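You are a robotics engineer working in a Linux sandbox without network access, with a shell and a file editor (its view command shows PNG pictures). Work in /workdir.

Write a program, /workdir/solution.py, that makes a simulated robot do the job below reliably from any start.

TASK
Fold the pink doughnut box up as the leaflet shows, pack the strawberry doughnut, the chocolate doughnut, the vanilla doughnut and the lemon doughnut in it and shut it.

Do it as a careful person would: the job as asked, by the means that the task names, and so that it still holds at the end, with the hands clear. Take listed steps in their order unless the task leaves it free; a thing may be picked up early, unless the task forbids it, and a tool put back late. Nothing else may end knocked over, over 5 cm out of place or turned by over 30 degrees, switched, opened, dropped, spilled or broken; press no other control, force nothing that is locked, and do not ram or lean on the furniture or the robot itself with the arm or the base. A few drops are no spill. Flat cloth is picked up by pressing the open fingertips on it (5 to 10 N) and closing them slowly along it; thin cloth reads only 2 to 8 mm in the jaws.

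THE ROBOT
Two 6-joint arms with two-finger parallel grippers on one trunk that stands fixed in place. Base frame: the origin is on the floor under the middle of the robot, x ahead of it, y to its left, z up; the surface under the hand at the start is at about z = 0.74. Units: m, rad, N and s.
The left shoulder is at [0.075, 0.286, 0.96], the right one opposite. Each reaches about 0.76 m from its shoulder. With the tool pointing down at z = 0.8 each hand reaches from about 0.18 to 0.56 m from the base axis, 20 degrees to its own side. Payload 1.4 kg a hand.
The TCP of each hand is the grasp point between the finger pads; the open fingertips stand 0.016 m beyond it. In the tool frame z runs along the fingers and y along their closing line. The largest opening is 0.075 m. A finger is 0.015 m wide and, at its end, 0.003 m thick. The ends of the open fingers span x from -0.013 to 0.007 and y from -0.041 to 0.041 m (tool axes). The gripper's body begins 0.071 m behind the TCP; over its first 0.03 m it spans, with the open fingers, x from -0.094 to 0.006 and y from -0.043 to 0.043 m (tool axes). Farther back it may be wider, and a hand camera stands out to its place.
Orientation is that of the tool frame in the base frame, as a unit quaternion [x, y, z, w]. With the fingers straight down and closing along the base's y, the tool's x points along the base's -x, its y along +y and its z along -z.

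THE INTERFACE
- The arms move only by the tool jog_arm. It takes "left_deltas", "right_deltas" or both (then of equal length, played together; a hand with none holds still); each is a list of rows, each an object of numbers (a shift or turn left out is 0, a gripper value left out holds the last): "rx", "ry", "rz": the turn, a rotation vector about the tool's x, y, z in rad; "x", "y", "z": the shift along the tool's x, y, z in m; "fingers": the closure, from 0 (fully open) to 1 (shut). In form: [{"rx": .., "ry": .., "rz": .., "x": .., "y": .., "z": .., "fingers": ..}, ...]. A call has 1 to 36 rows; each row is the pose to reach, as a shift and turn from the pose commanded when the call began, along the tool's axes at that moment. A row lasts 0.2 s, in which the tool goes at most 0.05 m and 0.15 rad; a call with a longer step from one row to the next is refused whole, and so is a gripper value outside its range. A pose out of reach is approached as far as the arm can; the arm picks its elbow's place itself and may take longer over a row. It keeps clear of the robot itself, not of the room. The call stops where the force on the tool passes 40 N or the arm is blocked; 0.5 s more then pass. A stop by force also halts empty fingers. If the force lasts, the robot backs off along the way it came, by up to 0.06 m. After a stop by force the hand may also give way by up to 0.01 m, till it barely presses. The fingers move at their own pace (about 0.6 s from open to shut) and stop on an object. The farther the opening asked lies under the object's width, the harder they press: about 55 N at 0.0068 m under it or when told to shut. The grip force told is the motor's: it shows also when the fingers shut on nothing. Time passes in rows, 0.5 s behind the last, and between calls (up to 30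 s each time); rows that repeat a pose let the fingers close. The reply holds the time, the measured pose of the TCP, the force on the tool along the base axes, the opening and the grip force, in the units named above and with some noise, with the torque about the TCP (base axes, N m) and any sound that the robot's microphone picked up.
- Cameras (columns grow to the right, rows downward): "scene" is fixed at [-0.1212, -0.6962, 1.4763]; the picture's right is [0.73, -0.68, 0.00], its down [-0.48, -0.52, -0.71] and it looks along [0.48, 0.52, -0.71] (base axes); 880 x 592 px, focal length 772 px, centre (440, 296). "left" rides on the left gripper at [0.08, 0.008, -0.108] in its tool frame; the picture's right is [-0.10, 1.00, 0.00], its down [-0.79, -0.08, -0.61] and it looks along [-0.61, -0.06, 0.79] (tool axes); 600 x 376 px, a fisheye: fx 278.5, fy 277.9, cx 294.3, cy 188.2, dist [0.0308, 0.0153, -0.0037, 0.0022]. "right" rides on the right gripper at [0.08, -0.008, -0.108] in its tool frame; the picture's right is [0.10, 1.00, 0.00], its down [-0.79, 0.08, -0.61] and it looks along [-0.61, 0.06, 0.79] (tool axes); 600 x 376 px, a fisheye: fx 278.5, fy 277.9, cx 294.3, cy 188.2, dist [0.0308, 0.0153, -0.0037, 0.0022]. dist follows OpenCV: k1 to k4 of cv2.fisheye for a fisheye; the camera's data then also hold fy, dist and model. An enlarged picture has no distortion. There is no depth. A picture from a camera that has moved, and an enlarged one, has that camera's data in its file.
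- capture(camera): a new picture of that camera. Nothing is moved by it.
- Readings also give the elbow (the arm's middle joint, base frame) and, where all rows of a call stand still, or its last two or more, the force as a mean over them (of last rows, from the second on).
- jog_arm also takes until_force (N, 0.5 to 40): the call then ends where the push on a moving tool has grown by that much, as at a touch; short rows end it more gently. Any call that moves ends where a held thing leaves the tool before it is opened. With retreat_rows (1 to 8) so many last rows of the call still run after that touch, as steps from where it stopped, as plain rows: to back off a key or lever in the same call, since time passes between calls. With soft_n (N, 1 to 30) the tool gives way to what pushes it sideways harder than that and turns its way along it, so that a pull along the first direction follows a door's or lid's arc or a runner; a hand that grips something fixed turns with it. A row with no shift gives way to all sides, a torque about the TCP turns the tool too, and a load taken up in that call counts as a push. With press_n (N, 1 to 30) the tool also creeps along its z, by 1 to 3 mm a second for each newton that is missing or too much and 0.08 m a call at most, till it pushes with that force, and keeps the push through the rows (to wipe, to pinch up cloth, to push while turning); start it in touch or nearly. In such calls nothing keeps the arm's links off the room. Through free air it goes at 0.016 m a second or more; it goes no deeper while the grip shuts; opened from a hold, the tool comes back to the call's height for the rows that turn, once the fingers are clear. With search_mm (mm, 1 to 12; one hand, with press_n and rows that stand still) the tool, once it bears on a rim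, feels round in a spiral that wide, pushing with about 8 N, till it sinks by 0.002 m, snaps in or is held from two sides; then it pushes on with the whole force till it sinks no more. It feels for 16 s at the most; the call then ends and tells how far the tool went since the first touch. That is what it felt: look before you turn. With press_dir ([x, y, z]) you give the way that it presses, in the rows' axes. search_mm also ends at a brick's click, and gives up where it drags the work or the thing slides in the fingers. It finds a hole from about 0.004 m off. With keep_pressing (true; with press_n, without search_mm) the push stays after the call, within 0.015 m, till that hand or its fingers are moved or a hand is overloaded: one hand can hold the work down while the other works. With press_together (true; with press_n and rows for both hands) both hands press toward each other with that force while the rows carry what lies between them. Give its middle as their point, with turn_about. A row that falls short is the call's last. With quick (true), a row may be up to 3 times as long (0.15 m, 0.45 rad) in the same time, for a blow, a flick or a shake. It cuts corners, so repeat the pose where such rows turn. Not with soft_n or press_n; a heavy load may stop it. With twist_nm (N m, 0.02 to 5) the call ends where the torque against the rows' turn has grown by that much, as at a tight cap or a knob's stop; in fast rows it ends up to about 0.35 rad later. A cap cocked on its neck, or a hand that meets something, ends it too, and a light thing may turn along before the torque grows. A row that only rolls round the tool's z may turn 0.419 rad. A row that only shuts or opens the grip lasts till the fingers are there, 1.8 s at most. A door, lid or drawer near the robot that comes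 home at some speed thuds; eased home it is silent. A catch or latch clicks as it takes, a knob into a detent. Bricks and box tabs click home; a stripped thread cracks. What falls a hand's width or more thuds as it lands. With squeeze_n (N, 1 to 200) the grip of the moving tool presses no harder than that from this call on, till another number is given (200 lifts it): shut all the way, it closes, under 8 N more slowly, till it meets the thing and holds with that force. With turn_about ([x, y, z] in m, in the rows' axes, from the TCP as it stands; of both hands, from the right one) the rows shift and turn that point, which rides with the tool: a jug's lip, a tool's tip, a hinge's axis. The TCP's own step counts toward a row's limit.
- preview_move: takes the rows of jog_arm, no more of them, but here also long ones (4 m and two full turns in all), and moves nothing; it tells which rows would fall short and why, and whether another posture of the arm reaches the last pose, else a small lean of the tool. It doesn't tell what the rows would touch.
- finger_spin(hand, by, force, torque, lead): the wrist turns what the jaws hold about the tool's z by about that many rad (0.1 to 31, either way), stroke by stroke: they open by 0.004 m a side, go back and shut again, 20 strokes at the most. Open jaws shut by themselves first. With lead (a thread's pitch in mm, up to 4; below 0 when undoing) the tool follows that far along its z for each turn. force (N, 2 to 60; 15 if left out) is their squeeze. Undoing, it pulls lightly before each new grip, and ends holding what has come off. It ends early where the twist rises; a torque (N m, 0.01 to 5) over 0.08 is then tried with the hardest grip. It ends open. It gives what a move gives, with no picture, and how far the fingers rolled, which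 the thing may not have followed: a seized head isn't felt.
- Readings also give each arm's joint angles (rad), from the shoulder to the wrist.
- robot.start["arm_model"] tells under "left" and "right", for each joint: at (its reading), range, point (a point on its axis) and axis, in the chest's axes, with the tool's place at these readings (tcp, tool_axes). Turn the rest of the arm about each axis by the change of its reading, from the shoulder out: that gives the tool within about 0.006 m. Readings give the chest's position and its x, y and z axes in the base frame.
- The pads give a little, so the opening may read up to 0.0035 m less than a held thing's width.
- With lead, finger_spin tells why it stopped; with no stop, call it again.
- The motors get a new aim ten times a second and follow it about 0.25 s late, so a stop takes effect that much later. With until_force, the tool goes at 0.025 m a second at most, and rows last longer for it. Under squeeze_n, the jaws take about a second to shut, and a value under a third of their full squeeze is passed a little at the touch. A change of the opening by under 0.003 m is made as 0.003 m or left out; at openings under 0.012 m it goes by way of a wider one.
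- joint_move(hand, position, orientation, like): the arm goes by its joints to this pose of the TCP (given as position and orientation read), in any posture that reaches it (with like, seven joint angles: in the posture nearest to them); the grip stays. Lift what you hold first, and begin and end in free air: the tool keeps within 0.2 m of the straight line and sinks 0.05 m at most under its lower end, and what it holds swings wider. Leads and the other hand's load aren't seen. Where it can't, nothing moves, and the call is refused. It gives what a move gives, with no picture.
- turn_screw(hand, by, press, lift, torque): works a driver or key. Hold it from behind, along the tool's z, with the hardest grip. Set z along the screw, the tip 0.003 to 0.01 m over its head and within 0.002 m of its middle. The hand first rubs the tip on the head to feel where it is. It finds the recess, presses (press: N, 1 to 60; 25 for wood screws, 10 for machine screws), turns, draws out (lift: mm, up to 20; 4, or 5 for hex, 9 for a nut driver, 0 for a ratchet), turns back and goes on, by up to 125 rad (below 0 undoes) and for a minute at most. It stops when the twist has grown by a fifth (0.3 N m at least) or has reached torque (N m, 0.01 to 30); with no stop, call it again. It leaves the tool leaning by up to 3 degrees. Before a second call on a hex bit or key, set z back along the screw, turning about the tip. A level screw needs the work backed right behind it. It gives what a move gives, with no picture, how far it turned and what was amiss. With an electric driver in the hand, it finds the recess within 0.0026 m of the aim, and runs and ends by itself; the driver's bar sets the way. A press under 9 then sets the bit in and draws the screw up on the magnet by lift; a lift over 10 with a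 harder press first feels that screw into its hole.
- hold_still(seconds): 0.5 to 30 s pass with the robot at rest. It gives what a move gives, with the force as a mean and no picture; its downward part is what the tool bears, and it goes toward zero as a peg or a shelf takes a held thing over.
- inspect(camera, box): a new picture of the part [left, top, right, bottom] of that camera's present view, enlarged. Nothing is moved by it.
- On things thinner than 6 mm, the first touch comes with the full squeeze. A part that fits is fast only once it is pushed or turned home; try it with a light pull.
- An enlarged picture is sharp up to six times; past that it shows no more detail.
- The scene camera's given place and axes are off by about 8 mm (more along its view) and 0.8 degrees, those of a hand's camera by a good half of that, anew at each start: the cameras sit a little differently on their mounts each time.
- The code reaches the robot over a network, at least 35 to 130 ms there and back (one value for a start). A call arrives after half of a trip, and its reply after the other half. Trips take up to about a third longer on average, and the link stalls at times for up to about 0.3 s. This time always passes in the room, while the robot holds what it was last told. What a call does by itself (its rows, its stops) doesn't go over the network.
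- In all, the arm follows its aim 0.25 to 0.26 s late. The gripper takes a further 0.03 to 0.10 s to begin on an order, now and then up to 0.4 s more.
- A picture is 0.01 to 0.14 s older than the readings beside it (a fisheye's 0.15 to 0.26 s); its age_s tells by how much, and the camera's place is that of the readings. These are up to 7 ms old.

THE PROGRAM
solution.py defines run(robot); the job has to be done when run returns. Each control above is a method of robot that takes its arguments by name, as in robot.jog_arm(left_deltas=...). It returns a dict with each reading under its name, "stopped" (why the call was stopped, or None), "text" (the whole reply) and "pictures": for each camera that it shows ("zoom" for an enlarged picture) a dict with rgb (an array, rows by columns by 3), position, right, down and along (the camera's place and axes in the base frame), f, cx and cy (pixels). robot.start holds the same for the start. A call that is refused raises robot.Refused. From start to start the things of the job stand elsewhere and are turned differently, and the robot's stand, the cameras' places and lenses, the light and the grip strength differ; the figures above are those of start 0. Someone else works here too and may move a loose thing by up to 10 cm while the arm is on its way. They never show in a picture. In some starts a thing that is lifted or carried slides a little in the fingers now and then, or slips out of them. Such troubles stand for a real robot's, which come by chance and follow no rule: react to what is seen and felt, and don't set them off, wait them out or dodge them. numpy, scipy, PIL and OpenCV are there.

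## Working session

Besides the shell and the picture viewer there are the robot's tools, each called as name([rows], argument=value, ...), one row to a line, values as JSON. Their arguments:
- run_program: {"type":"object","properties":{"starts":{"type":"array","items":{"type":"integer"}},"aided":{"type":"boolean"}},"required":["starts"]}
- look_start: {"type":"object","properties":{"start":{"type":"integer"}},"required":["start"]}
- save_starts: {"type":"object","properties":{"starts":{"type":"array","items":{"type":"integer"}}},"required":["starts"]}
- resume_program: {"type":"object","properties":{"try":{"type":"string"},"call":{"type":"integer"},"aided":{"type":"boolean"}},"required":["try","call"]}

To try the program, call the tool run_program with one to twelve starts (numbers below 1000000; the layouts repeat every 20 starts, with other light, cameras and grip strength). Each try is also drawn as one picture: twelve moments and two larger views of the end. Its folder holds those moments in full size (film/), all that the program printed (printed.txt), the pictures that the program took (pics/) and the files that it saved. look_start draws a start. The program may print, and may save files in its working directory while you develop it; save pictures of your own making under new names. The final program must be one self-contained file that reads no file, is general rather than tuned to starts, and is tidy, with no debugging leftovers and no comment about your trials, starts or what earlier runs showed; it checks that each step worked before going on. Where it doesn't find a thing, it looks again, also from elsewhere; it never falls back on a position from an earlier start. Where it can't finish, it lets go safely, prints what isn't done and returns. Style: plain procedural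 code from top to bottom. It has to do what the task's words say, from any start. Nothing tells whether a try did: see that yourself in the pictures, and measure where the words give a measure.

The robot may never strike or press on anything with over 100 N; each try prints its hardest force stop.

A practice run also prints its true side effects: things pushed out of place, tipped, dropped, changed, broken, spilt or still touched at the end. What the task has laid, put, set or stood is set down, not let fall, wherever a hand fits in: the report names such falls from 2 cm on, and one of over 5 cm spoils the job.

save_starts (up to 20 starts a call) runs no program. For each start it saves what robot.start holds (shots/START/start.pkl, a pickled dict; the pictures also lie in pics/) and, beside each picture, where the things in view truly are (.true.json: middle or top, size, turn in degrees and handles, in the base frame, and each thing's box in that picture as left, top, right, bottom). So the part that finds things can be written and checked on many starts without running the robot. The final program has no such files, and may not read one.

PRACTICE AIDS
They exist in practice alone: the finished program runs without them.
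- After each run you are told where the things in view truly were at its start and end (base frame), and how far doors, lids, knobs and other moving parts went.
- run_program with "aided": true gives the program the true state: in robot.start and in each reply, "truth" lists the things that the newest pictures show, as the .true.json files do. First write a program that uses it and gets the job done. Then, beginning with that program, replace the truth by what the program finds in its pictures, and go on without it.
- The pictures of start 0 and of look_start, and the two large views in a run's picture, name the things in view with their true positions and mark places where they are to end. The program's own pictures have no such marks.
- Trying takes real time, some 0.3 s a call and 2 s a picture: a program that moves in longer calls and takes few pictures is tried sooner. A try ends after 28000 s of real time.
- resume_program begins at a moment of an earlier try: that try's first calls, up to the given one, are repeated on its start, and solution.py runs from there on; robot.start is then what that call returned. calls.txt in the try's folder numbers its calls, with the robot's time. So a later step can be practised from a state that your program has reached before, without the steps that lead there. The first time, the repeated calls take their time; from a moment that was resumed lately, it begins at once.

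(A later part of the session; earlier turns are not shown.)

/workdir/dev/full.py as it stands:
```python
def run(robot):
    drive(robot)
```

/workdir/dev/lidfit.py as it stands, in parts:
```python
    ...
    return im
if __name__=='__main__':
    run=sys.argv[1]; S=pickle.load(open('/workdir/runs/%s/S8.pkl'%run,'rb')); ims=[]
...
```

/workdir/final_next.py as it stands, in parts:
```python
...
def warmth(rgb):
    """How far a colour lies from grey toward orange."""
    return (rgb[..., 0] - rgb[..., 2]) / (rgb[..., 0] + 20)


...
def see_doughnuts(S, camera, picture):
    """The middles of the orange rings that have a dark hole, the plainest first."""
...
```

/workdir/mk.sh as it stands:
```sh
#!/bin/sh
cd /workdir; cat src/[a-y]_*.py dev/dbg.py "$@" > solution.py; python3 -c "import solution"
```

View /workdir/m.png

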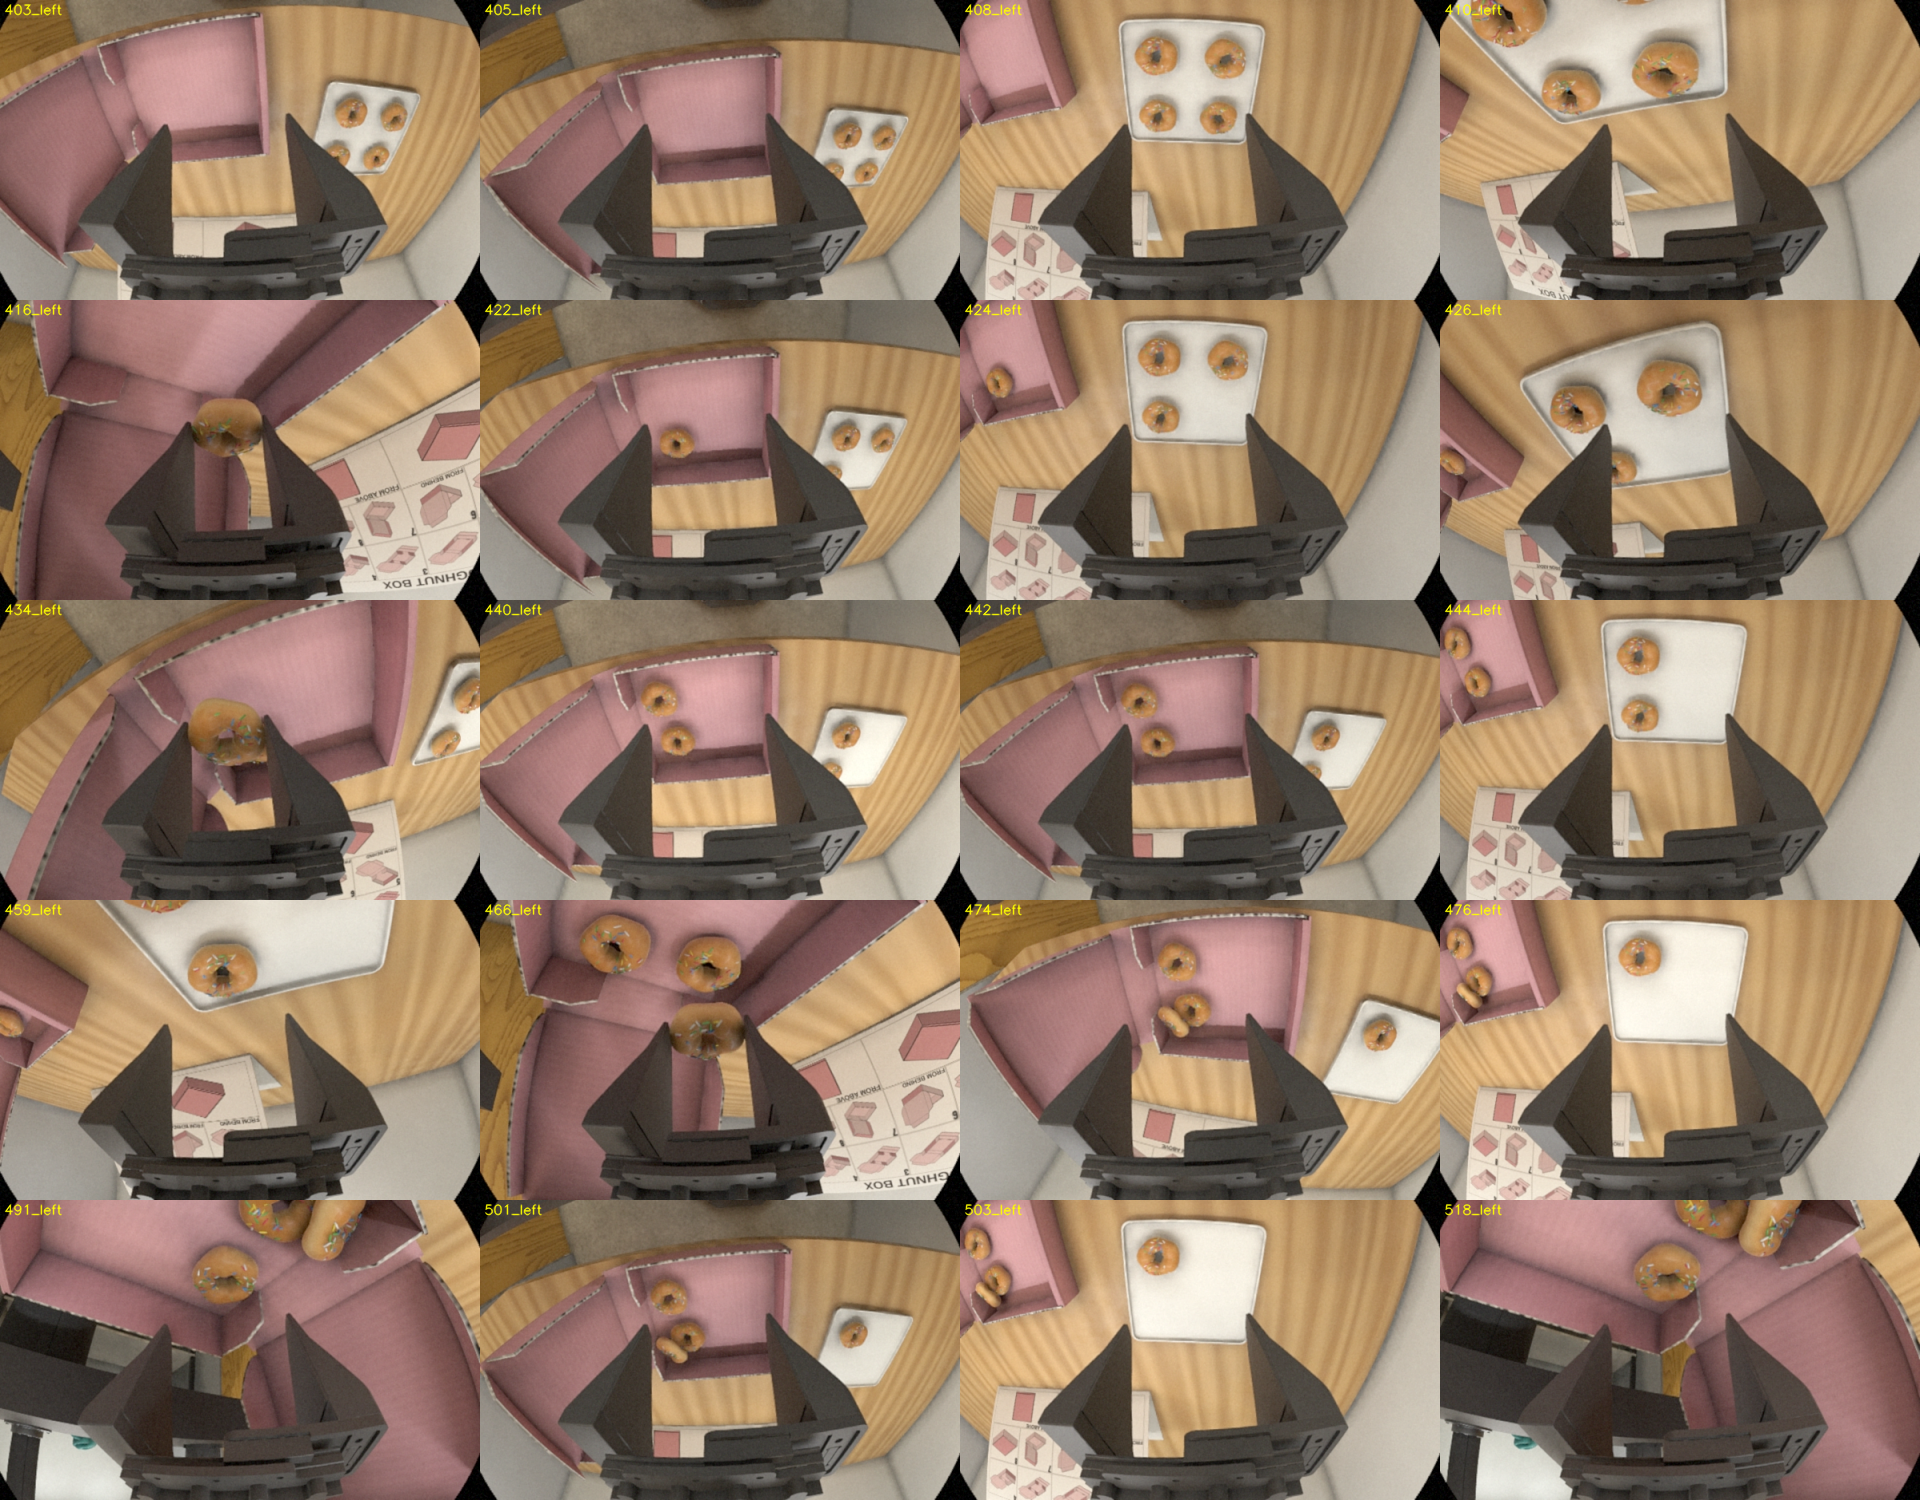

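```bash
cd /workdir && ls dev && cat src/d_see.py
```

```text
batch.py
cal1.py
cal2.pkl
cal2.py
cal3.py
cal4.py
cal5.py
cal6.py
dbg.py
ends.py
exp.py
exp1.py
exp10.py
exp11.py
exp12.py
exp13.py
exp14.py
exp15.py
exp16.py
exp17.py
exp18.py
exp19.py
exp2.py
exp20.py
exp21.py
exp22.py
exp23.py
exp24.py
exp25.py
exp26.py
exp27.py
exp28.py
exp29.py
exp3.py
exp30.py
exp31.py
exp32.py
exp33.py
exp34.py
exp35.py
exp36.py
exp37.py
exp4.py
exp5.py
exp6.py
exp7.py
exp8.py
exp9.py
exp_cal.py
final.sh
fit0.py
full.py
geo.py
geom0.py
kin0.py
lidfit.py
lidfit2.py
mont.py
moved.py
off.py
old_shut.txt
pinch.py
plate.py
poses.pkl
poses.py
rect.py
replay.py
res.py
res.sh
show.py
showlog.py
starts.pkl
stiff.py
sweep.py
t3.py
t_fit.py
t_kin.py
tips.py
trk.py


# ---------------------------------------------------------------- seeing the box

def project(picture, points):
    """Pixels of points that are given in the camera's frame."""
    x, y, z = points[..., 0], points[..., 1], points[..., 2]
    if picture.get("model") == "fisheye":
        r = np.hypot(x, y) + 1e-12
        t = np.arctan2(r, z)
        scale = t * np.polyval(np.r_[picture["dist"][::-1], 1.0], np.minimum(t, 1.5) ** 2) / r
    else:
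        scale = 1 / np.maximum(z, 1e-3)
    return np.stack([picture["cx"] - 0.5 + picture["f"] * scale * x,
                     picture["cy"] - 0.5 + picture.get("fy", picture["f"]) * scale * y], axis=-1)


def rays(picture, pixels):
    """The directions of these pixels in the camera's frame."""
    focal = picture["f"], picture.get("fy", picture["f"])
    flat = (pixels + 0.5 - (picture["cx"], picture["cy"])) / focal
    r = np.linalg.norm(flat, axis=-1, keepdims=True) + 1e-12
    t = np.arctan(r)
    if picture.get("model") == "fisheye":
        for _ in range(5):
            t = r / np.polyval(np.r_[picture["dist"][::-1], 1.0], t ** 2)
    return np.concatenate([np.sin(t) * flat / r, np.cos(t)], axis=-1)


def sample(image, pixels):
    """The image's values at these pixels, and zero outside."""
    pixels = np.clip(pixels, -100, 3000).astype(np.float32)
    flat = pixels.reshape(len(pixels), -1, 2)
    return cv2.remap(image, flat[..., 0], flat[..., 1], cv2.INTER_LINEAR).reshape(pixels.shape[:-1])


def sides_of(outline):
    """The outward normals of a convex outline's sides, and how far out they lie."""
    edges = np.roll(outline, -1, axis=0) - outline
    normals = np.c_[edges[:, 1], -edges[:, 0]] / np.linalg.norm(edges, axis=1)[:, None]
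    return normals, np.sum(outline * normals, axis=1)


def inside_outline(outline, points):
    normals, offsets = sides_of(outline)
    return np.all(points[..., :2] @ normals.T < offsets, axis=-1)


def is_cut(point, normal):
    """Whether the blank ends at this point of a piece's outline."""
    return not any(inside_outline(outline, point + 0.0002 * normal) for _, outline in PIECES)


def make_rim():
    """Points along the borders of both faces of each piece: panel, flat place, direction."""
    rim = []
    for name, outline in PIECES + [("floor", slot[::-1]) for slot in SLOTS]:
        for a, b in zip(outline, np.roll(outline, -1, axis=0)):
            count = int(np.linalg.norm(b - a) / 0.004)
            rim += [np.r_[list(PANELS).index(name), a + (b - a) * (k + 0.5) / count, z, unit(b - a), 0]
                    for k in range(count) for z in (0, CARD)]
    rim = np.array(rim)
    return rim[:, 0].astype(int), rim[:, 1:4], rim[:, 4:7]


def make_slab(outline):
    """The planes that bound a piece of card: normals, offsets, and which of them are cut edges."""
    normals, offsets = sides_of(outline)
    middles = (outline + np.roll(outline, -1, axis=0)) / 2
    return (np.r_[np.c_[normals, 0 * offsets], [UP, -UP]], np.r_[offsets, CARD, 0],
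            np.array([is_cut(p, normal) for p, normal in zip(middles, normals)] + [False] * 2))


RIM_PANEL, RIM_POINT, RIM_WAY = make_rim()
SLABS = [(name, *make_slab(outline)) for name, outline in PIECES]
CARRIES = np.eye(len(PANELS), dtype=bool)
for _child, _panel in enumerate(PANELS.values()):
    if _panel["parent"]:
        CARRIES[:, _child] |= CARRIES[:, list(PANELS).index(_panel["parent"])]


def cast_rays(frames, eye, points):
    """From the eye through the points: the share of the way to the first card met, and whether it shows pink."""
    share, pink = np.full(len(points), np.inf), np.zeros(len(points), bool)
    for name, normals, offsets, cut in SLABS:
        start, way = apply(inverse(frames[name]), eye), (points - eye) @ frames[name][:3, :3]
        slope = way @ normals.T + 1e-12
        t = (offsets - normals @ start) / slope
        enter = np.where(slope < 0, t, 0.0)
        near = enter.max(axis=1)
        meets = (near > 0) & (near < np.minimum(share, np.where(slope > 0, t, np.inf).min(axis=1)))
        shows = ~cut[enter.argmax(axis=1)]
        if name == "floor":
            for slot in SLOTS:
                shows &= ~inside_outline(slot, start + near[:, None] * way)
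        share[meets], pink[meets] = near[meets], shows[meets]
    return share, pink


def visible_rim(angles, eye, focal):
    """The rim points at which, seen from the eye, pink ends: their indices, and the way across to the other side."""
    frames = panel_frames(angles)
    F = np.array(list(frames.values()))[RIM_PANEL]
    point = np.einsum("nij,nj->ni", F[:, :3, :3], RIM_POINT) + F[:, :3, 3]
    distance = np.linalg.norm(eye - point, axis=1)
    across = np.cross(np.einsum("nij,nj->ni", F[:, :3, :3], RIM_WAY), (eye - point) / distance[:, None])
    size = np.linalg.norm(across, axis=1)
    chosen = np.flatnonzero((cast_rays(frames, eye, point)[0] > 1 - 0.0005 / distance) & (size > 0.25))
    point, across = point[chosen], across[chosen] / size[chosen, None]
    strip = np.maximum(0.002, 2.4 * distance[chosen, None] / focal)
    a, b, c, d = (cast_rays(frames, eye, point + offset * across)[1] for offset in (-strip, -0.0005, 0.0005, strip))
    edge = (a == b) & (b != c) & (c == d)
    return chosen[edge], (across * np.where(a, 1, -1)[:, None])[edge]


def pinkness(picture):
    """How pink each pixel is, where the dark robot doesn't hide the view, and how bright each pixel is."""
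    rgb = picture["rgb"].astype(np.float32)
    pink = cv2.GaussianBlur((rgb[..., 0] + rgb[..., 2]) / 2 - rgb[..., 1], (0, 0), 0.6)
    bright = cv2.GaussianBlur(rgb.max(axis=2), (0, 0), 1.0)
    card = np.median(bright[pink >= np.percentile(pink, 97)])
    dark = cv2.morphologyEx(np.uint8(bright < 0.42 * card), cv2.MORPH_OPEN, np.ones((7, 7)))
    dark[picture.get("free of robot", np.s_[:0])] = 0
    seen = cv2.erode(1 - dark, np.ones((9, 9)), borderValue=0)
    return pink / np.percentile(pink, 97), seen.astype(np.float32), bright / card


def camera_model(S, camera, picture):
    """A function that gives the camera's true frame for an estimate."""
    if camera == "scene":
        return lambda x: camera_frame(picture) @ twist(x[SCENE_AT:SCENE_AT + 6])
    q = S["q"][camera]
    load, lead = load_and_lead(S, camera)

    def true_frame(x):
        errors = x[ARM_AT[camera]]
        tool = seat_frame(camera, errors) @ forward(camera, q + joint_errors(errors, load, lead))
        return tool @ S["mount"][camera] @ twist(errors[6:12])
    return true_frame


def fit_box(S, camera, picture, reach=12):
    """Update the estimate by the card's edges in a picture; counts each panel's rim points: found, and in view."""
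    pink, seen, _ = pinkness(picture)
    true_frame = camera_model(S, camera, picture)
    size = len(S["x"])
    shake = np.r_[[0.0005] * 3, [0.002] * 3] * (0.1 if camera == "scene" else 1.0)
    prior = np.linalg.inv(np.block([[S["P"], np.zeros((size, 6))], [np.zeros((6, size)), np.diag(shake ** 2)]]))
    guess = np.r_[S["x"], np.zeros(6)]
    x = guess.copy()
    own = slice(SCENE_AT, SCENE_AT + 6) if camera == "scene" else ARM_AT[camera]
    placing = np.r_[own, BOX_AT:BOX_AT + 3, size:size + 6]

    def view(x):
        return inverse(true_frame(x) @ twist(x[size:])) @ on_table(*x[BOX_AT:BOX_AT + 3])

    for radius in [r for r in (40, 28, 18, 12, 8, 5, 3, 3) if r <= reach]:
        V = view(x)
        angles = dict(zip(CREASES, x[CREASE_AT:size]))
        rim, across = visible_rim(angles, inverse(V)[:3, 3], picture["f"])
        panel, frames = RIM_PANEL[rim], V @ np.array(list(panel_frames(angles).values()))
        R = frames[panel, :3, :3]
        points = np.einsum("nij,nj->ni", R, RIM_POINT[rim]) + frames[panel, :3, 3]
        pixels = project(picture, points)
        slope = np.stack([project(picture, points + 1e-5 * e) - pixels for e in np.eye(3)], axis=-1) / 1e-5
        along = np.einsum("nij,njk,nk->ni", slope, R, RIM_WAY[rim])
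        out = np.c_[along[:, 1], -along[:, 0]] / np.linalg.norm(along, axis=1)[:, None]
        out *= np.sign(np.einsum("ni,nij,nj->n", out, slope, across @ V[:3, :3].T))[:, None]
        steps = np.arange(-radius - 2, radius + 2.1, 0.5)
        line = pixels[:, None] + steps[None, :, None] * out[:, None]
        values, clear = sample(pink, line), sample(seen, line)
        fall = (values[:, :-4] - values[:, 4:]) * (clear[:, 2:-2] > 0.9)
        fall = (fall[:, :-2] + fall[:, 1:-1] + fall[:, 2:]) / 3
        steps = steps[3:-3]
        best = np.clip(np.argmax(fall * np.exp(-0.5 * (steps / radius) ** 2), axis=1), 1, len(steps) - 2)
        a, b, c = (fall[np.arange(len(best)), best + k] for k in (-1, 0, 1))
        miss = steps[best] + np.clip(0.25 * (a - c) / np.minimum(a - 2 * b + c, -1e-6), -0.5, 0.5)
        shown = (clear[:, clear.shape[1] // 2] > 0.9) & (np.hypot(points[:, 0], points[:, 1]) < 2.2 * points[:, 2])
        inside = values[np.arange(len(best)), np.maximum(best - 1, 0)]
        found = shown & (inside > 0.2) & (b > 0.09 + 0.12 * inside)
        pull = np.einsum("ni,nij->nj", out, slope)
        J = np.zeros((len(points), size + 6))
        shifts = np.array([untwist(view(x + 1e-6 * np.eye(size + 6)[k]) @ inverse(V)) / 1e-6 for k in placing])
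        J[:, placing] = np.c_[pull, np.cross(points, pull)] @ shifts.T
        for k, name in enumerate(CREASES):
            F = frames[k + 1]
            moves = np.cross(F[:3, :3] @ PANELS[name]["axis"], points - apply(F, PANELS[name]["point"]))
            J[:, CREASE_AT + k] = np.sum(pull * moves, axis=1) * CARRIES[k + 1, panel]
        step = np.zeros(size + 6)
        for scale in (radius, radius / 2, radius / 4, radius / 6, radius / 6):
            weight = found / (1 + ((miss - J @ step) / max(scale, 0.7)) ** 2) ** 2
            noise = max(0.7, scale) ** 2
            H = prior + J.T @ (J * weight[:, None]) / noise
            step = np.linalg.solve(H, J.T @ (weight * miss) / noise - prior @ (x - guess))
        x += step
    S["x"], S["P"] = x[:size], np.linalg.inv(H)[:size, :size]
    found &= np.abs(miss - J @ step) < 1.4
    S["dbg"] = (pixels, found, shown, panel)  #dev
    return np.array([np.bincount(panel[chosen], minlength=len(PANELS)) for chosen in (found, shown)])


def share_found(counts, name="floor", least=30):
    """The share of the rim points in view that were found, on a panel and all that it carries."""
    found, shown = counts @ CARRIES[list(PANELS).index(name)]
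    return found / max(shown, least)


def agreement(S, camera, picture):
    """How much of what the estimate expects to be pink is so, less how much of it isn't."""
    pink, seen, bright = (image[::3, ::3].ravel() for image in pinkness(picture))
    rows, columns = picture["rgb"].shape[:2]
    pixels = np.stack(np.meshgrid(np.arange(0, columns, 3), np.arange(0, rows, 3)), axis=-1).reshape(-1, 2)
    V = inverse(box_frame(S)) @ camera_model(S, camera, picture)(S["x"])
    expected = cast_rays(panel_frames(crease_angles(S)), V[:3, 3], apply(V, rays(picture, pixels)))[1]
    return np.sum(expected * seen * np.clip(pink / np.maximum(bright, 0.3) - 0.55, -0.25, 0.25))


def search_box(S, camera, picture, span, turns):
    """The place and turn, around the expected ones, at which the card's outline fits a picture best."""
    pink, seen, _ = pinkness(picture)
    pink = cv2.GaussianBlur(np.clip(pink, 0, 1), (0, 0), 1.5)
    back = inverse(camera_model(S, camera, picture)(S["x"]))
    rim, across = visible_rim(crease_angles(S), inverse(back @ box_frame(S))[:3, 3], picture["f"])
    F = np.array(list(panel_frames(crease_angles(S)).values()))[RIM_PANEL[rim]]
    points = np.einsum("nij,nj->ni", F[:, :3, :3], RIM_POINT[rim]) + F[:, :3, 3]
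    pairs = np.array([points - 0.008 * across, points + 0.008 * across])[:, ::len(rim) // 120 + 1]
    steps = np.arange(-span, span + 0.001, 0.008)
    shifts = np.stack(np.meshgrid(steps, steps, [0.0]), axis=-1).reshape(-1, 3)
    x, y, yaw = S["x"][BOX_AT:BOX_AT + 3]
    best = (-np.inf,)
    for angle in yaw + np.arange(-turns, turns + 0.01, 0.05):
        pixels = project(picture, apply(back, apply(on_table(x, y, angle), pairs) + shifts[:, None, None]))
        values, clear = sample(pink, pixels), sample(seen, pixels).min(axis=1)
        scores = np.sum(clear * (values[:, 0] - values[:, 1] - 0.25), axis=1)
        best = max(best, (scores.max(), *(shifts[scores.argmax(), :2] + (x, y)), angle))
    return best[1:]


def take(S, camera):
    return S["robot"].capture(camera=camera)["pictures"][camera]


def best_fit(S, camera, picture, guesses):
    """Fit the picture from each guess, an estimate with its covariance, and keep the fit that agrees best."""
    fits = []
    for x, P in guesses:
        S["x"], S["P"] = x.copy(), P.copy()
        counts = fit_box(S, camera, picture, 28)
        fits.append((agreement(S, camera, picture), counts, S["x"], S["P"]))
    counts, S["x"], S["P"] = max(fits, key=lambda fit: fit[0])[1:]
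    return counts


def other_angles(S, x, P, name):
    """Guesses that differ in the angle of one crease."""
    for degrees in range(-60 if name == "flap" else 0, 150, 10 if name in ("back", "lid") else 20):
        S["x"], S["P"] = x.copy(), P.copy()
        expect_crease(S, name, degrees, 12)
        yield S["x"], S["P"]


def look(S, camera, *panels, picture=None, reach=12):
    """Update the estimate by a picture, searching where it fits badly; tells if the box and these panels showed."""
    picture = picture or take(S, camera)
    x, P = S["x"].copy(), S["P"].copy()
    needed, best = 0.55, (False, x, P)
    for attempt in ("near", "wide", "search"):
        S["x"], S["P"] = x.copy(), P.copy()
        if attempt == "wide":
            box_may_have_moved(S, 0.008)
        if attempt == "search":
            for k, (value, doubt) in enumerate(zip(search_box(S, camera, picture, 0.12, 0.5), (0.01, 0.01, 0.05))):
                expect(S, BOX_AT + k, value, doubt)
        guess = S["x"].copy(), S["P"].copy()
        counts = fit_box(S, camera, picture, reach if attempt == "near" else 28)
        for name in panels:
            if share_found(counts, name, 8) < 0.7:
                counts = best_fit(S, camera, picture, [guess] + list(other_angles(S, *guess, name)))
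                guess[0][CREASE_AT:] = S["x"][CREASE_AT:]
                attempt += ' ' + name  #dev
        if share_found(counts) > needed:
            needed = share_found(counts) + 0.08
            best = (all(share_found(counts, name, 8) > 0.5 for name in panels), S["x"], S["P"])
            S["share"] = '%s %.2f' % (attempt, share_found(counts)) + ''.join(' %d/%d' % tuple(counts @ CARRIES[list(PANELS).index(n)]) for n in panels)  #dev
        if needed > 0.88:
            break
    seen, S["x"], S["P"] = best
    if needed == 0.55: S['share'] = 'NOT SEEN'  #dev
    return seen


def fit_fingertips(S, hand):
    """Update the camera's mount by where the open or shut fingertips show."""
    picture = S["robot"].inspect(camera=hand, box=[200, 90, 400, 230])["pictures"]["zoom"]
    bright = picture["rgb"].max(axis=2)
    dark = cv2.morphologyEx(np.uint8(bright < 0.47 * np.median(bright[:280])), cv2.MORPH_OPEN, np.ones((5, 5)))
    labels = cv2.connectedComponents(dark)[1]
    half = S["width"][hand] / 2 + 0.002
    rows, columns = np.nonzero(np.isin(labels, np.setdiff1d(labels[-1], [0])))
    for y in ((-half, half) if half > 0.005 else (0.0,)):
        def pixel(x):
            return project(picture, apply(inverse(S["mount"][hand] @ twist(x[ARM_AT[hand]][6:12])), (0.005, y, TIP)))
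        guess = pixel(S["x"])
        near = (np.abs(columns - guess[0]) < 60) & (np.abs(rows - guess[1]) < 70)
        if near.sum() < 200:
            return False
        top = rows[near].min()
        if not observe(S, pixel, np.array([columns[near & (rows < top + 6)].mean(), top]), (1.5, 1.5)):
            return False
    return True
```

```bash
cd /workdir && cat src/c_model.py src/b_box.py src/e_start.py; cat runs/102_start132/pics/442_left.json
```

```text
# ---------------------------------------------------------------- what is known of the arms, cameras and box
# One estimate with its covariance holds each arm's errors, the cameras' mounts, the box's place and its creases.

CREASES = [name for name in PANELS if name != "floor"]
ARM_AT = {"left": slice(0, 36), "right": slice(36, 72)}
SCENE_AT, BOX_AT, CREASE_AT = 72, 78, 81
# Six numbers each: the joints' zero errors, the camera's mount, the joints' sag under load, their play under load,
# their play against the motor, and the arm's seat on the trunk.
ARM_GUESS = np.ravel([(0, -2, 4, 0, 0, 0), (0, 0, 0, 0, 0, 0), (0, 1, 1, 3.5, 5.5, 5), (0, 0, 0, 1, 1.4, 3.2),
                      (-3.4, -1.1, -0.2, -0.7, -1.3, -1.3), (0, 0, 0, 0, -17, 0)]) / 1000
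ARM_DOUBT = np.ravel([(10, 8, 10, 45, 45, 45), (3, 3, 4, 6, 6, 6), (0.1, 0.6, 1, 2.5, 4, 5),
                      (0.1, 0.1, 0.1, 0.8, 1.2, 1.5), (0.7, 0.4, 0.4, 0.5, 0.6, 0.7), (25, 25, 15, 3, 4, 0.5)]) / 1000
STIFFNESS = np.array([80.0, 80.0, 80.0, 40.0, 10.0, 10.0])


def camera_frame(picture):
    U, _, V = np.linalg.svd(np.column_stack([picture["right"], picture["down"], picture["along"]]))
    return frame(U @ V, picture["position"])


def tool_read(reply, hand):
    return frame(Rotation.from_quat(reply[hand + "_orientation"]).as_matrix(), reply[hand + "_position"])


def new_state(robot):
    start = robot.start
    guess = np.r_[ARM_GUESS, ARM_GUESS, np.zeros(6), 0.36, -0.18, 0.0, np.zeros(len(CREASES))]
    doubt = np.r_[ARM_DOUBT, ARM_DOUBT, 0.007, 0.007, 0.012, [0.012] * 3, 0.1, 0.1, 0.5, [0.002] * len(CREASES)]
    S = {"robot": robot, "x": guess, "P": np.diag(doubt ** 2),
         "q": {}, "aim": {}, "width": {}, "mount": {}, "drag": {}, "way": {}, "push": {}, "astray": set(),
         "clicks": 0, "carrying": False, "wood": {}}
    note_readings(S, start)
    S["aimed width"] = dict(S["width"])
    for hand in HANDS:
        S["aim"][hand] = S["q"][hand].copy()
        S["mount"][hand] = inverse(tool_read(start, hand)) @ camera_frame(start["pictures"][hand])
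        S["drag"][hand] = np.array([np.zeros(6), np.ones(6)])
        S["way"][hand], S["push"][hand] = np.zeros(6), np.zeros(3)
        # Whatever the joints' errors, at the start the tool lies within some millimetres of its reading.
        observe(S, lambda x: true_tool({**S, "x": x}, hand)[:3, 3], start[hand + "_position"], (0.003, 0.005, 0.003))
    return S


def observe(S, model, value, noise):
    """Update the estimate by a measured value, which this function of it foretells; refuses one that is far off."""
    guess = model(S["x"])
    J = np.column_stack([(model(S["x"] + 1e-6 * e) - guess) / 1e-6 for e in np.eye(len(S["x"]))])
    spread, miss = J @ S["P"] @ J.T + np.diag(noise) ** 2, value - guess
    if miss @ np.linalg.solve(spread, miss) > 25:
        return False
    gain = S["P"] @ J.T @ np.linalg.inv(spread)
    S["x"], S["P"] = S["x"] + gain @ miss, S["P"] - gain @ spread @ gain.T
    return True


def note_readings(S, reply):
    S["reply"] = reply
    for hand in HANDS:
        q = joints_read(reply, hand)
        T, points, axes = arm_chain(hand, q)
        J = np.c_[np.cross(axes, T[:3, 3] - points) / 0.0002, axes / 0.0015].T
        miss = np.r_[(reply[hand + "_position"] - T[:3, 3]) / 0.0002,
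                     untwist(tool_read(reply, hand) @ inverse(T))[3:] / 0.0015]
        S["q"][hand] = q + np.linalg.solve(J.T @ J + np.eye(6) / 0.0015 ** 2, J.T @ miss)
        S["width"][hand] = reply[hand + "_grip_width"]


def push_torques(hand, q, push):
    """The torques about the joints of a push: a force at the fingertips' middle, and maybe a torque."""
    T, points, axes = arm_chain(hand, q)
    torque = push[3:] if len(push) > 3 else 0.0
    return np.sum(axes * (np.cross(tip_of(T) - points, push[:3]) + torque), axis=1)


def weight_torques(hand, q):
    T, points, axes = arm_chain(hand, q)
    centres = np.array([(points[1] + points[2]) / 2, (points[2] + points[3]) / 2, 0.3 * points[3] + 0.7 * points[4],
                        apply(T, (-0.044, 0, -0.16)), apply(T, (-0.04, 0, -0.085))])
    weights = 9.81 * np.array([1.2, 1.0, 0.45, 0.4, 0.55])
    arms = np.einsum("jk,jlk->jl", axes, np.cross(centres[None] - points[:, None], -UP))
    return np.sum(arms * weights * (np.arange(2, 7)[None] > np.arange(6)[:, None]), axis=1)


def joint_errors(errors, load, lead):
    """How far the links lie from the motors' readings, under this load and with the aim leading by so much."""
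    return (errors[:6] + errors[12:18] * load + errors[18:24] * np.tanh(load / 0.05)
            + errors[24:30] * np.tanh(lead / 0.005))


def arm_errors(S, hand):
    return S["x"][ARM_AT[hand]]


def seat_frame(hand, errors):
    """How far the whole arm sits from where the readings have it."""
    return frame(p=ARM_BASE[hand]) @ twist(errors[30:]) @ frame(p=-ARM_BASE[hand])


def readings_for(S, hand, T):
    """The joint readings at a true frame of the tool, and the room left to the nearest limit."""
    errors = arm_errors(S, hand)
    return backward(hand, inverse(seat_frame(hand, errors)) @ T, errors[:6])


def links_for(S, hand, T):
    """The links' angles that come nearest to a true frame of the tool."""
    errors = arm_errors(S, hand)
    return joints_for(hand, inverse(seat_frame(hand, errors)) @ T, errors[:6])


def load_and_lead(S, hand):
    """The torques on the joints, and how far the aims lead beyond what the hand's push takes."""
    q = S["q"][hand]
    torques = push_torques(hand, q, S["push"][hand])
    return weight_torques(hand, q) - torques, S["aim"][hand] - q - torques / STIFFNESS


def true_joints(S, hand):
    return S["q"][hand] + joint_errors(arm_errors(S, hand), *load_and_lead(S, hand))


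def true_tool(S, hand):
    return seat_frame(hand, arm_errors(S, hand)) @ forward(hand, true_joints(S, hand))


def box_frame(S):
    return on_table(*S["x"][BOX_AT:BOX_AT + 3])


def crease_angles(S):
    return dict(zip(CREASES, S["x"][CREASE_AT:]))


def expect(S, index, value, doubt):
    """Replace what is known of one number by a guess."""
    S["x"][index] = value
    S["P"][index, :] = S["P"][:, index] = 0.0
    S["P"][index, index] = doubt ** 2


def expect_crease(S, name, degrees, doubt):
    expect(S, CREASE_AT + CREASES.index(name), np.radians(degrees), np.radians(doubt))


def box_may_have_moved(S, shift):
    for k, doubt in enumerate((shift, shift, 6 * shift)):
        S["P"][BOX_AT + k, BOX_AT + k] += doubt ** 2


def crease_frame(S, name, degrees=0.0):
    """The frame of a panel when folded so far: origin on its crease, x out along it, z off its inner face."""
    panel = PANELS[name]
    flat = frame(np.column_stack([panel["way"], -panel["axis"], UP]), panel["point"])
    return box_frame(S) @ panel_frames(crease_angles(S))[panel["parent"]] @ flat @ folded(degrees)


def folded(degrees):
    return frame(turn((0, -1, 0), np.radians(degrees)))


def degrees_of(S, name):
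    return np.degrees(crease_angles(S)[name])


# ---------------------------------------------------------------- the blank
# Box frame: origin on the table under the floor's middle, y to the front wall, x to the far side.

CARD = 0.003


def make_panels():
    """Each panel: its parent, a point on its crease, the way out from the crease, its flat outline."""
    def mirrored(half):
        return half + [(-x, y) for x, y in half[::-1]]

    table = {
        "floor": (None, (0, 0), (0, 1), mirrored([(91.5, -96.5), (91.5, 96.5)])),
        "front": ("floor", (0, 96.5), (0, 1), mirrored([(90.5, 96.5), (92.3, 101), (92.3, 144.6)])),
        "top": ("front", (0, 144.6), (0, 1), mirrored([(88.3, 144.6), (88.3, 151.3)])),
        "inner": ("top", (0, 151.3), (0, 1), mirrored([(88.4, 151.3), (85.4, 196.2)])),
        "back": ("floor", (0, -96.5), (0, -1), mirrored([(90.8, -144.5), (90.8, -96.5)])),
        "lid": ("back", (0, -144.5), (0, -1), mirrored([(87.3, -326.6), (87.3, -144.5)])),
        "flap": ("lid", (0, -326.6), (0, -1), mirrored([(70.5, -365.8), (81.8, -326.6)])),
    }
    for name, s in (("near", -1), ("far", 1)):
        for part, parent, point, way, outline in (
                ("side", "floor", (91.5, 0), (1, 0), [(91.5, -93.1), (138.9, -93.1), (138.9, 93.1), (91.5, 93.1)]),
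                ("front ear", name + " side", (116, 93.1), (0, 1),
                 [(94.4, 93.1), (137, 93.1), (137, 132.5), (127.1, 152.1), (94.4, 152.1)]),
                ("back ear", name + " side", (116, -93.1), (0, -1),
                 [(94.4, -147.7), (127.2, -147.7), (137, -128), (137, -93.1), (94.4, -93.1)]),
                ("wing", "lid", (87.3, -235), (1, 0),
                 [(87.3, -319.3), (126.6, -303.7), (126.6, -193.5), (118.6, -178), (111.1, -166.2), (102.9, -157.4),
                  (94.4, -151.5), (87.3, -150.2)])):
            table[name + " " + part] = (parent, (s * point[0], point[1]), (s * way[0], way[1]),
                                        [(s * x, y) for x, y in outline][::s])
    return {name: {"parent": parent, "point": np.r_[np.array(point) / 1000, CARD / 2], "way": np.r_[way, 0.0],
                   "axis": np.cross(np.r_[way, 0.0], UP), "outline": np.array(outline, float) / 1000}
            for name, (parent, point, way, outline) in table.items()}


PANELS = make_panels()
TABS = [np.array([(s * 67.6, 196.2), (s * 65.9, 199.1), (s * 34.5, 199.1), (s * 32.8, 196.2)][::s]) / 1000
        for s in (-1, 1)]
PIECES = [(name, panel["outline"]) for name, panel in PANELS.items()] + [("inner", tab) for tab in TABS]
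SLOTS = [np.array([(s * 31.9, 87.8), (s * 68.5, 87.8), (s * 68.5, 92), (s * 31.9, 92)][::s]) / 1000 for s in (-1, 1)]


def panel_frames(angles):
    """For each panel the motion from its flat place to its folded one, in the box frame."""
    frames = {"floor": np.eye(4)}
    for name, panel in PANELS.items():
        if panel["parent"]:
            frames[name] = frames[panel["parent"]] @ swing(panel["point"], panel["axis"], angles.get(name, 0.0))
    return frames


# ---------------------------------------------------------------- getting to know the place

def find_blank(S):
    """Find the flat blank with any camera, then tie the other cameras to it."""
    pictures = S["robot"].start["pictures"]
    for first in ("right", "scene", "left"):
        x, P = S["x"].copy(), S["P"].copy()
        for k, (value, doubt) in enumerate(zip(search_box(S, first, pictures[first], 0.22, 0.8), (0.02, 0.02, 0.08))):
            expect(S, BOX_AT + k, value, doubt)
        if share_found(fit_box(S, first, pictures[first], 28), least=150) > 0.7:
            for camera in [camera for camera in pictures if camera != first]:
                look(S, camera, picture=pictures[camera], reach=40)
            return True
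        S["x"], S["P"] = x, P
    return False


def park(S, hand, height=0.2):
    """Put a hand aside, high over its own part of the table."""
    point = (0.34, 0.24, TABLE + 0.24) if hand == "left" else (0.34, -0.44, TABLE + 0.27)
    return travel(S, hand, tool_pose(point, -UP, (-1, 0, 0)), height=height)


def view_pose(S, hand, point):
    """A frame from which the hand's camera looks down on a point of the table, or None."""
    for lean, ahead in product((0, 15, 30, 42), (-0.035, 0.0, 0.035, -0.08)):
        fingers = leaning(lean, (0, ARM_BASE[hand][1] - point[1] + 1e-6))
        T = tool_pose((point[0] + ahead, point[1], TABLE + 0.17), fingers, (-1, 0, 0))
        if at_ease(S, hand, T):
            return T
    return None


def look_down(S, hand, point, height=0.17):
    """Bring the open hand over a point of the table and take a picture; None if it can't get there."""
    T = view_pose(S, hand, point)
    return take(S, hand) if T is not None and travel(S, hand, T, OPEN, height) else None


def find_tray(S):
    """Note the tray's corners, from the start's pictures or else from above."""
    for camera in ("left", "scene"):
        S["tray"] = see_tray(S, camera, S["robot"].start["pictures"][camera])
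        if S["tray"] is not None:
            return True
    for point in ((0.35, 0.15), (0.45, 0.2), (0.33, 0.3), (0.42, 0.05)):
        picture = look_down(S, "left", point)
        S["tray"] = picture and see_tray(S, "left", picture)
        if S["tray"] is not None:
            return True
    return False


def calibrate_arm(S, hand, middle):
    """Learn an arm's errors from pictures of the blank, taken in various postures around a point of the table."""
    s = 1 if hand == "left" else -1
    views = (((0, 60, 140), 20, (0, 1), (-1, 0)), ((-30, 60, 100), 30, (-1, 1), (0, 1)),
             ((20, 40, 90), 30, (0.3, 1), (0.7, 1)), ((-40, 40, 85), 25, (-1, 0.5), (-1, -0.2)))
    measured = set()
    for k, ((x, y, z), lean, toward, front) in enumerate(views):
        T = tool_pose(np.r_[middle, TABLE] + np.array([x, s * y, z]) / 1000,
                      leaning(lean, (toward[0], s * toward[1])), (front[0], s * front[1], 0))
        width = OPEN if k < 2 or (k == 2 and OPEN not in measured) else 0.0
        if at_ease(S, hand, T) and travel(S, hand, T, width):
            look(S, hand, reach=28)
            if width not in measured and fit_fingertips(S, hand):
                measured.add(width)
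            compare(S, 'cal %s %d %s' % (hand, k, measured))  #dev


def get_ready(S):
    """Find the blank and the tray, and learn the right arm's errors."""
    if not (find_blank(S) and find_tray(S) and park(S, "left")):
        return False
    calibrate_arm(S, "right", np.clip(S["x"][BOX_AT:BOX_AT + 2], (0.33, -0.32), (0.42, -0.12)))
    return True
{"position": [0.1859, -0.0848, 1.0362], "right": [0.0766, 0.9968, -0.0186], "down": [0.7733, -0.0476, 0.6322], "along": [0.6294, -0.0629, -0.7746], "f": 278.5, "cx": 294.3, "cy": 188.2, "fy": 277.9, "dist": [0.0308, 0.0153, -0.0037, 0.0022], "model": "fisheye", "age_s": 0.188}
```

```bash
cd /workdir && ./mk.sh dev/full.py >/dev/null 2>&1; cp solution.py dev_build.py; cp final_next.py solution.py; cat > dev/dtest.py <<'EOF'
import sys, json, numpy as np, cv2, importlib.util
from PIL import Image
spec = importlib.util.spec_from_file_location('sol', '/workdir/dev_build.py'); M = importlib.util.module_from_spec(spec); spec.loader.exec_module(M)
def load(path):
    p = json.load(open(path.replace('.png', '.json')))
    p['rgb'] = np.array(Image.open(path).convert('RGB'))
    return p
def state():
    return {'x': np.zeros(100), 'wood': {}}
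if __name__ == '__main__':
    S = state(); out = []
    for path in sys.argv[1:]:
        p = load(path)
        m = M.see_doughnuts(S, 'scene', p)
        rgb, clear, dough, score, hole = S['dbg2']
        print(path, np.round(np.array(m) * 1000).tolist(), 'wood %.3f' % S['wood']['scene'], 'best score %.3f' % score.max())
        w = M.warmth(rgb)
        tiles = [rgb[..., ::-1] * clear[..., None], cv2.applyColorMap(np.uint8(np.clip((w + 0.1) / 0.9, 0, 1) * 255), cv2.COLORMAP_JET) * clear[..., None],
                 cv2.applyColorMap(np.uint8(np.clip(score / 0.2, 0, 1) * 255), cv2.COLORMAP_JET), cv2.applyColorMap(np.uint8(np.clip(hole / 0.8, 0, 1) * 255), cv2.COLORMAP_JET)]
        out.append(np.hstack([np.uint8(t)[50:260, 120:420] for t in tiles]))
    cv2.imwrite('/workdir/m.png', cv2.resize(np.vstack(out), None, fx=1.5, fy=1.5))
EOF
P=runs/102_start132/pics; python3 dev/dtest.py $P/405_left.png $P/422_left.png $P/442_left.png $P/474_left.png $P/501_left.png
```

```text
runs/102_start132/pics/405_left.png [[501.0, 197.0], [402.0, 119.0], [412.0, 204.0]] wood 0.486 best score 0.185
runs/102_start132/pics/422_left.png [[393.0, -169.0], [401.0, 117.0], [411.0, 203.0]] wood 0.486 best score 0.196
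runs/102_start132/pics/442_left.png [[395.0, -168.0], [319.0, -181.0], [402.0, 118.0]] wood 0.486 best score 0.193
runs/102_start132/pics/474_left.png [[318.0, -181.0], [391.0, -167.0], [401.0, 120.0], [251.0, -314.0], [257.0, -381.0]] wood 0.486 best score 0.191
runs/102_start132/pics/501_left.png [[317.0, -182.0], [387.0, -166.0], [401.0, 118.0]] wood 0.486 best score 0.182
```

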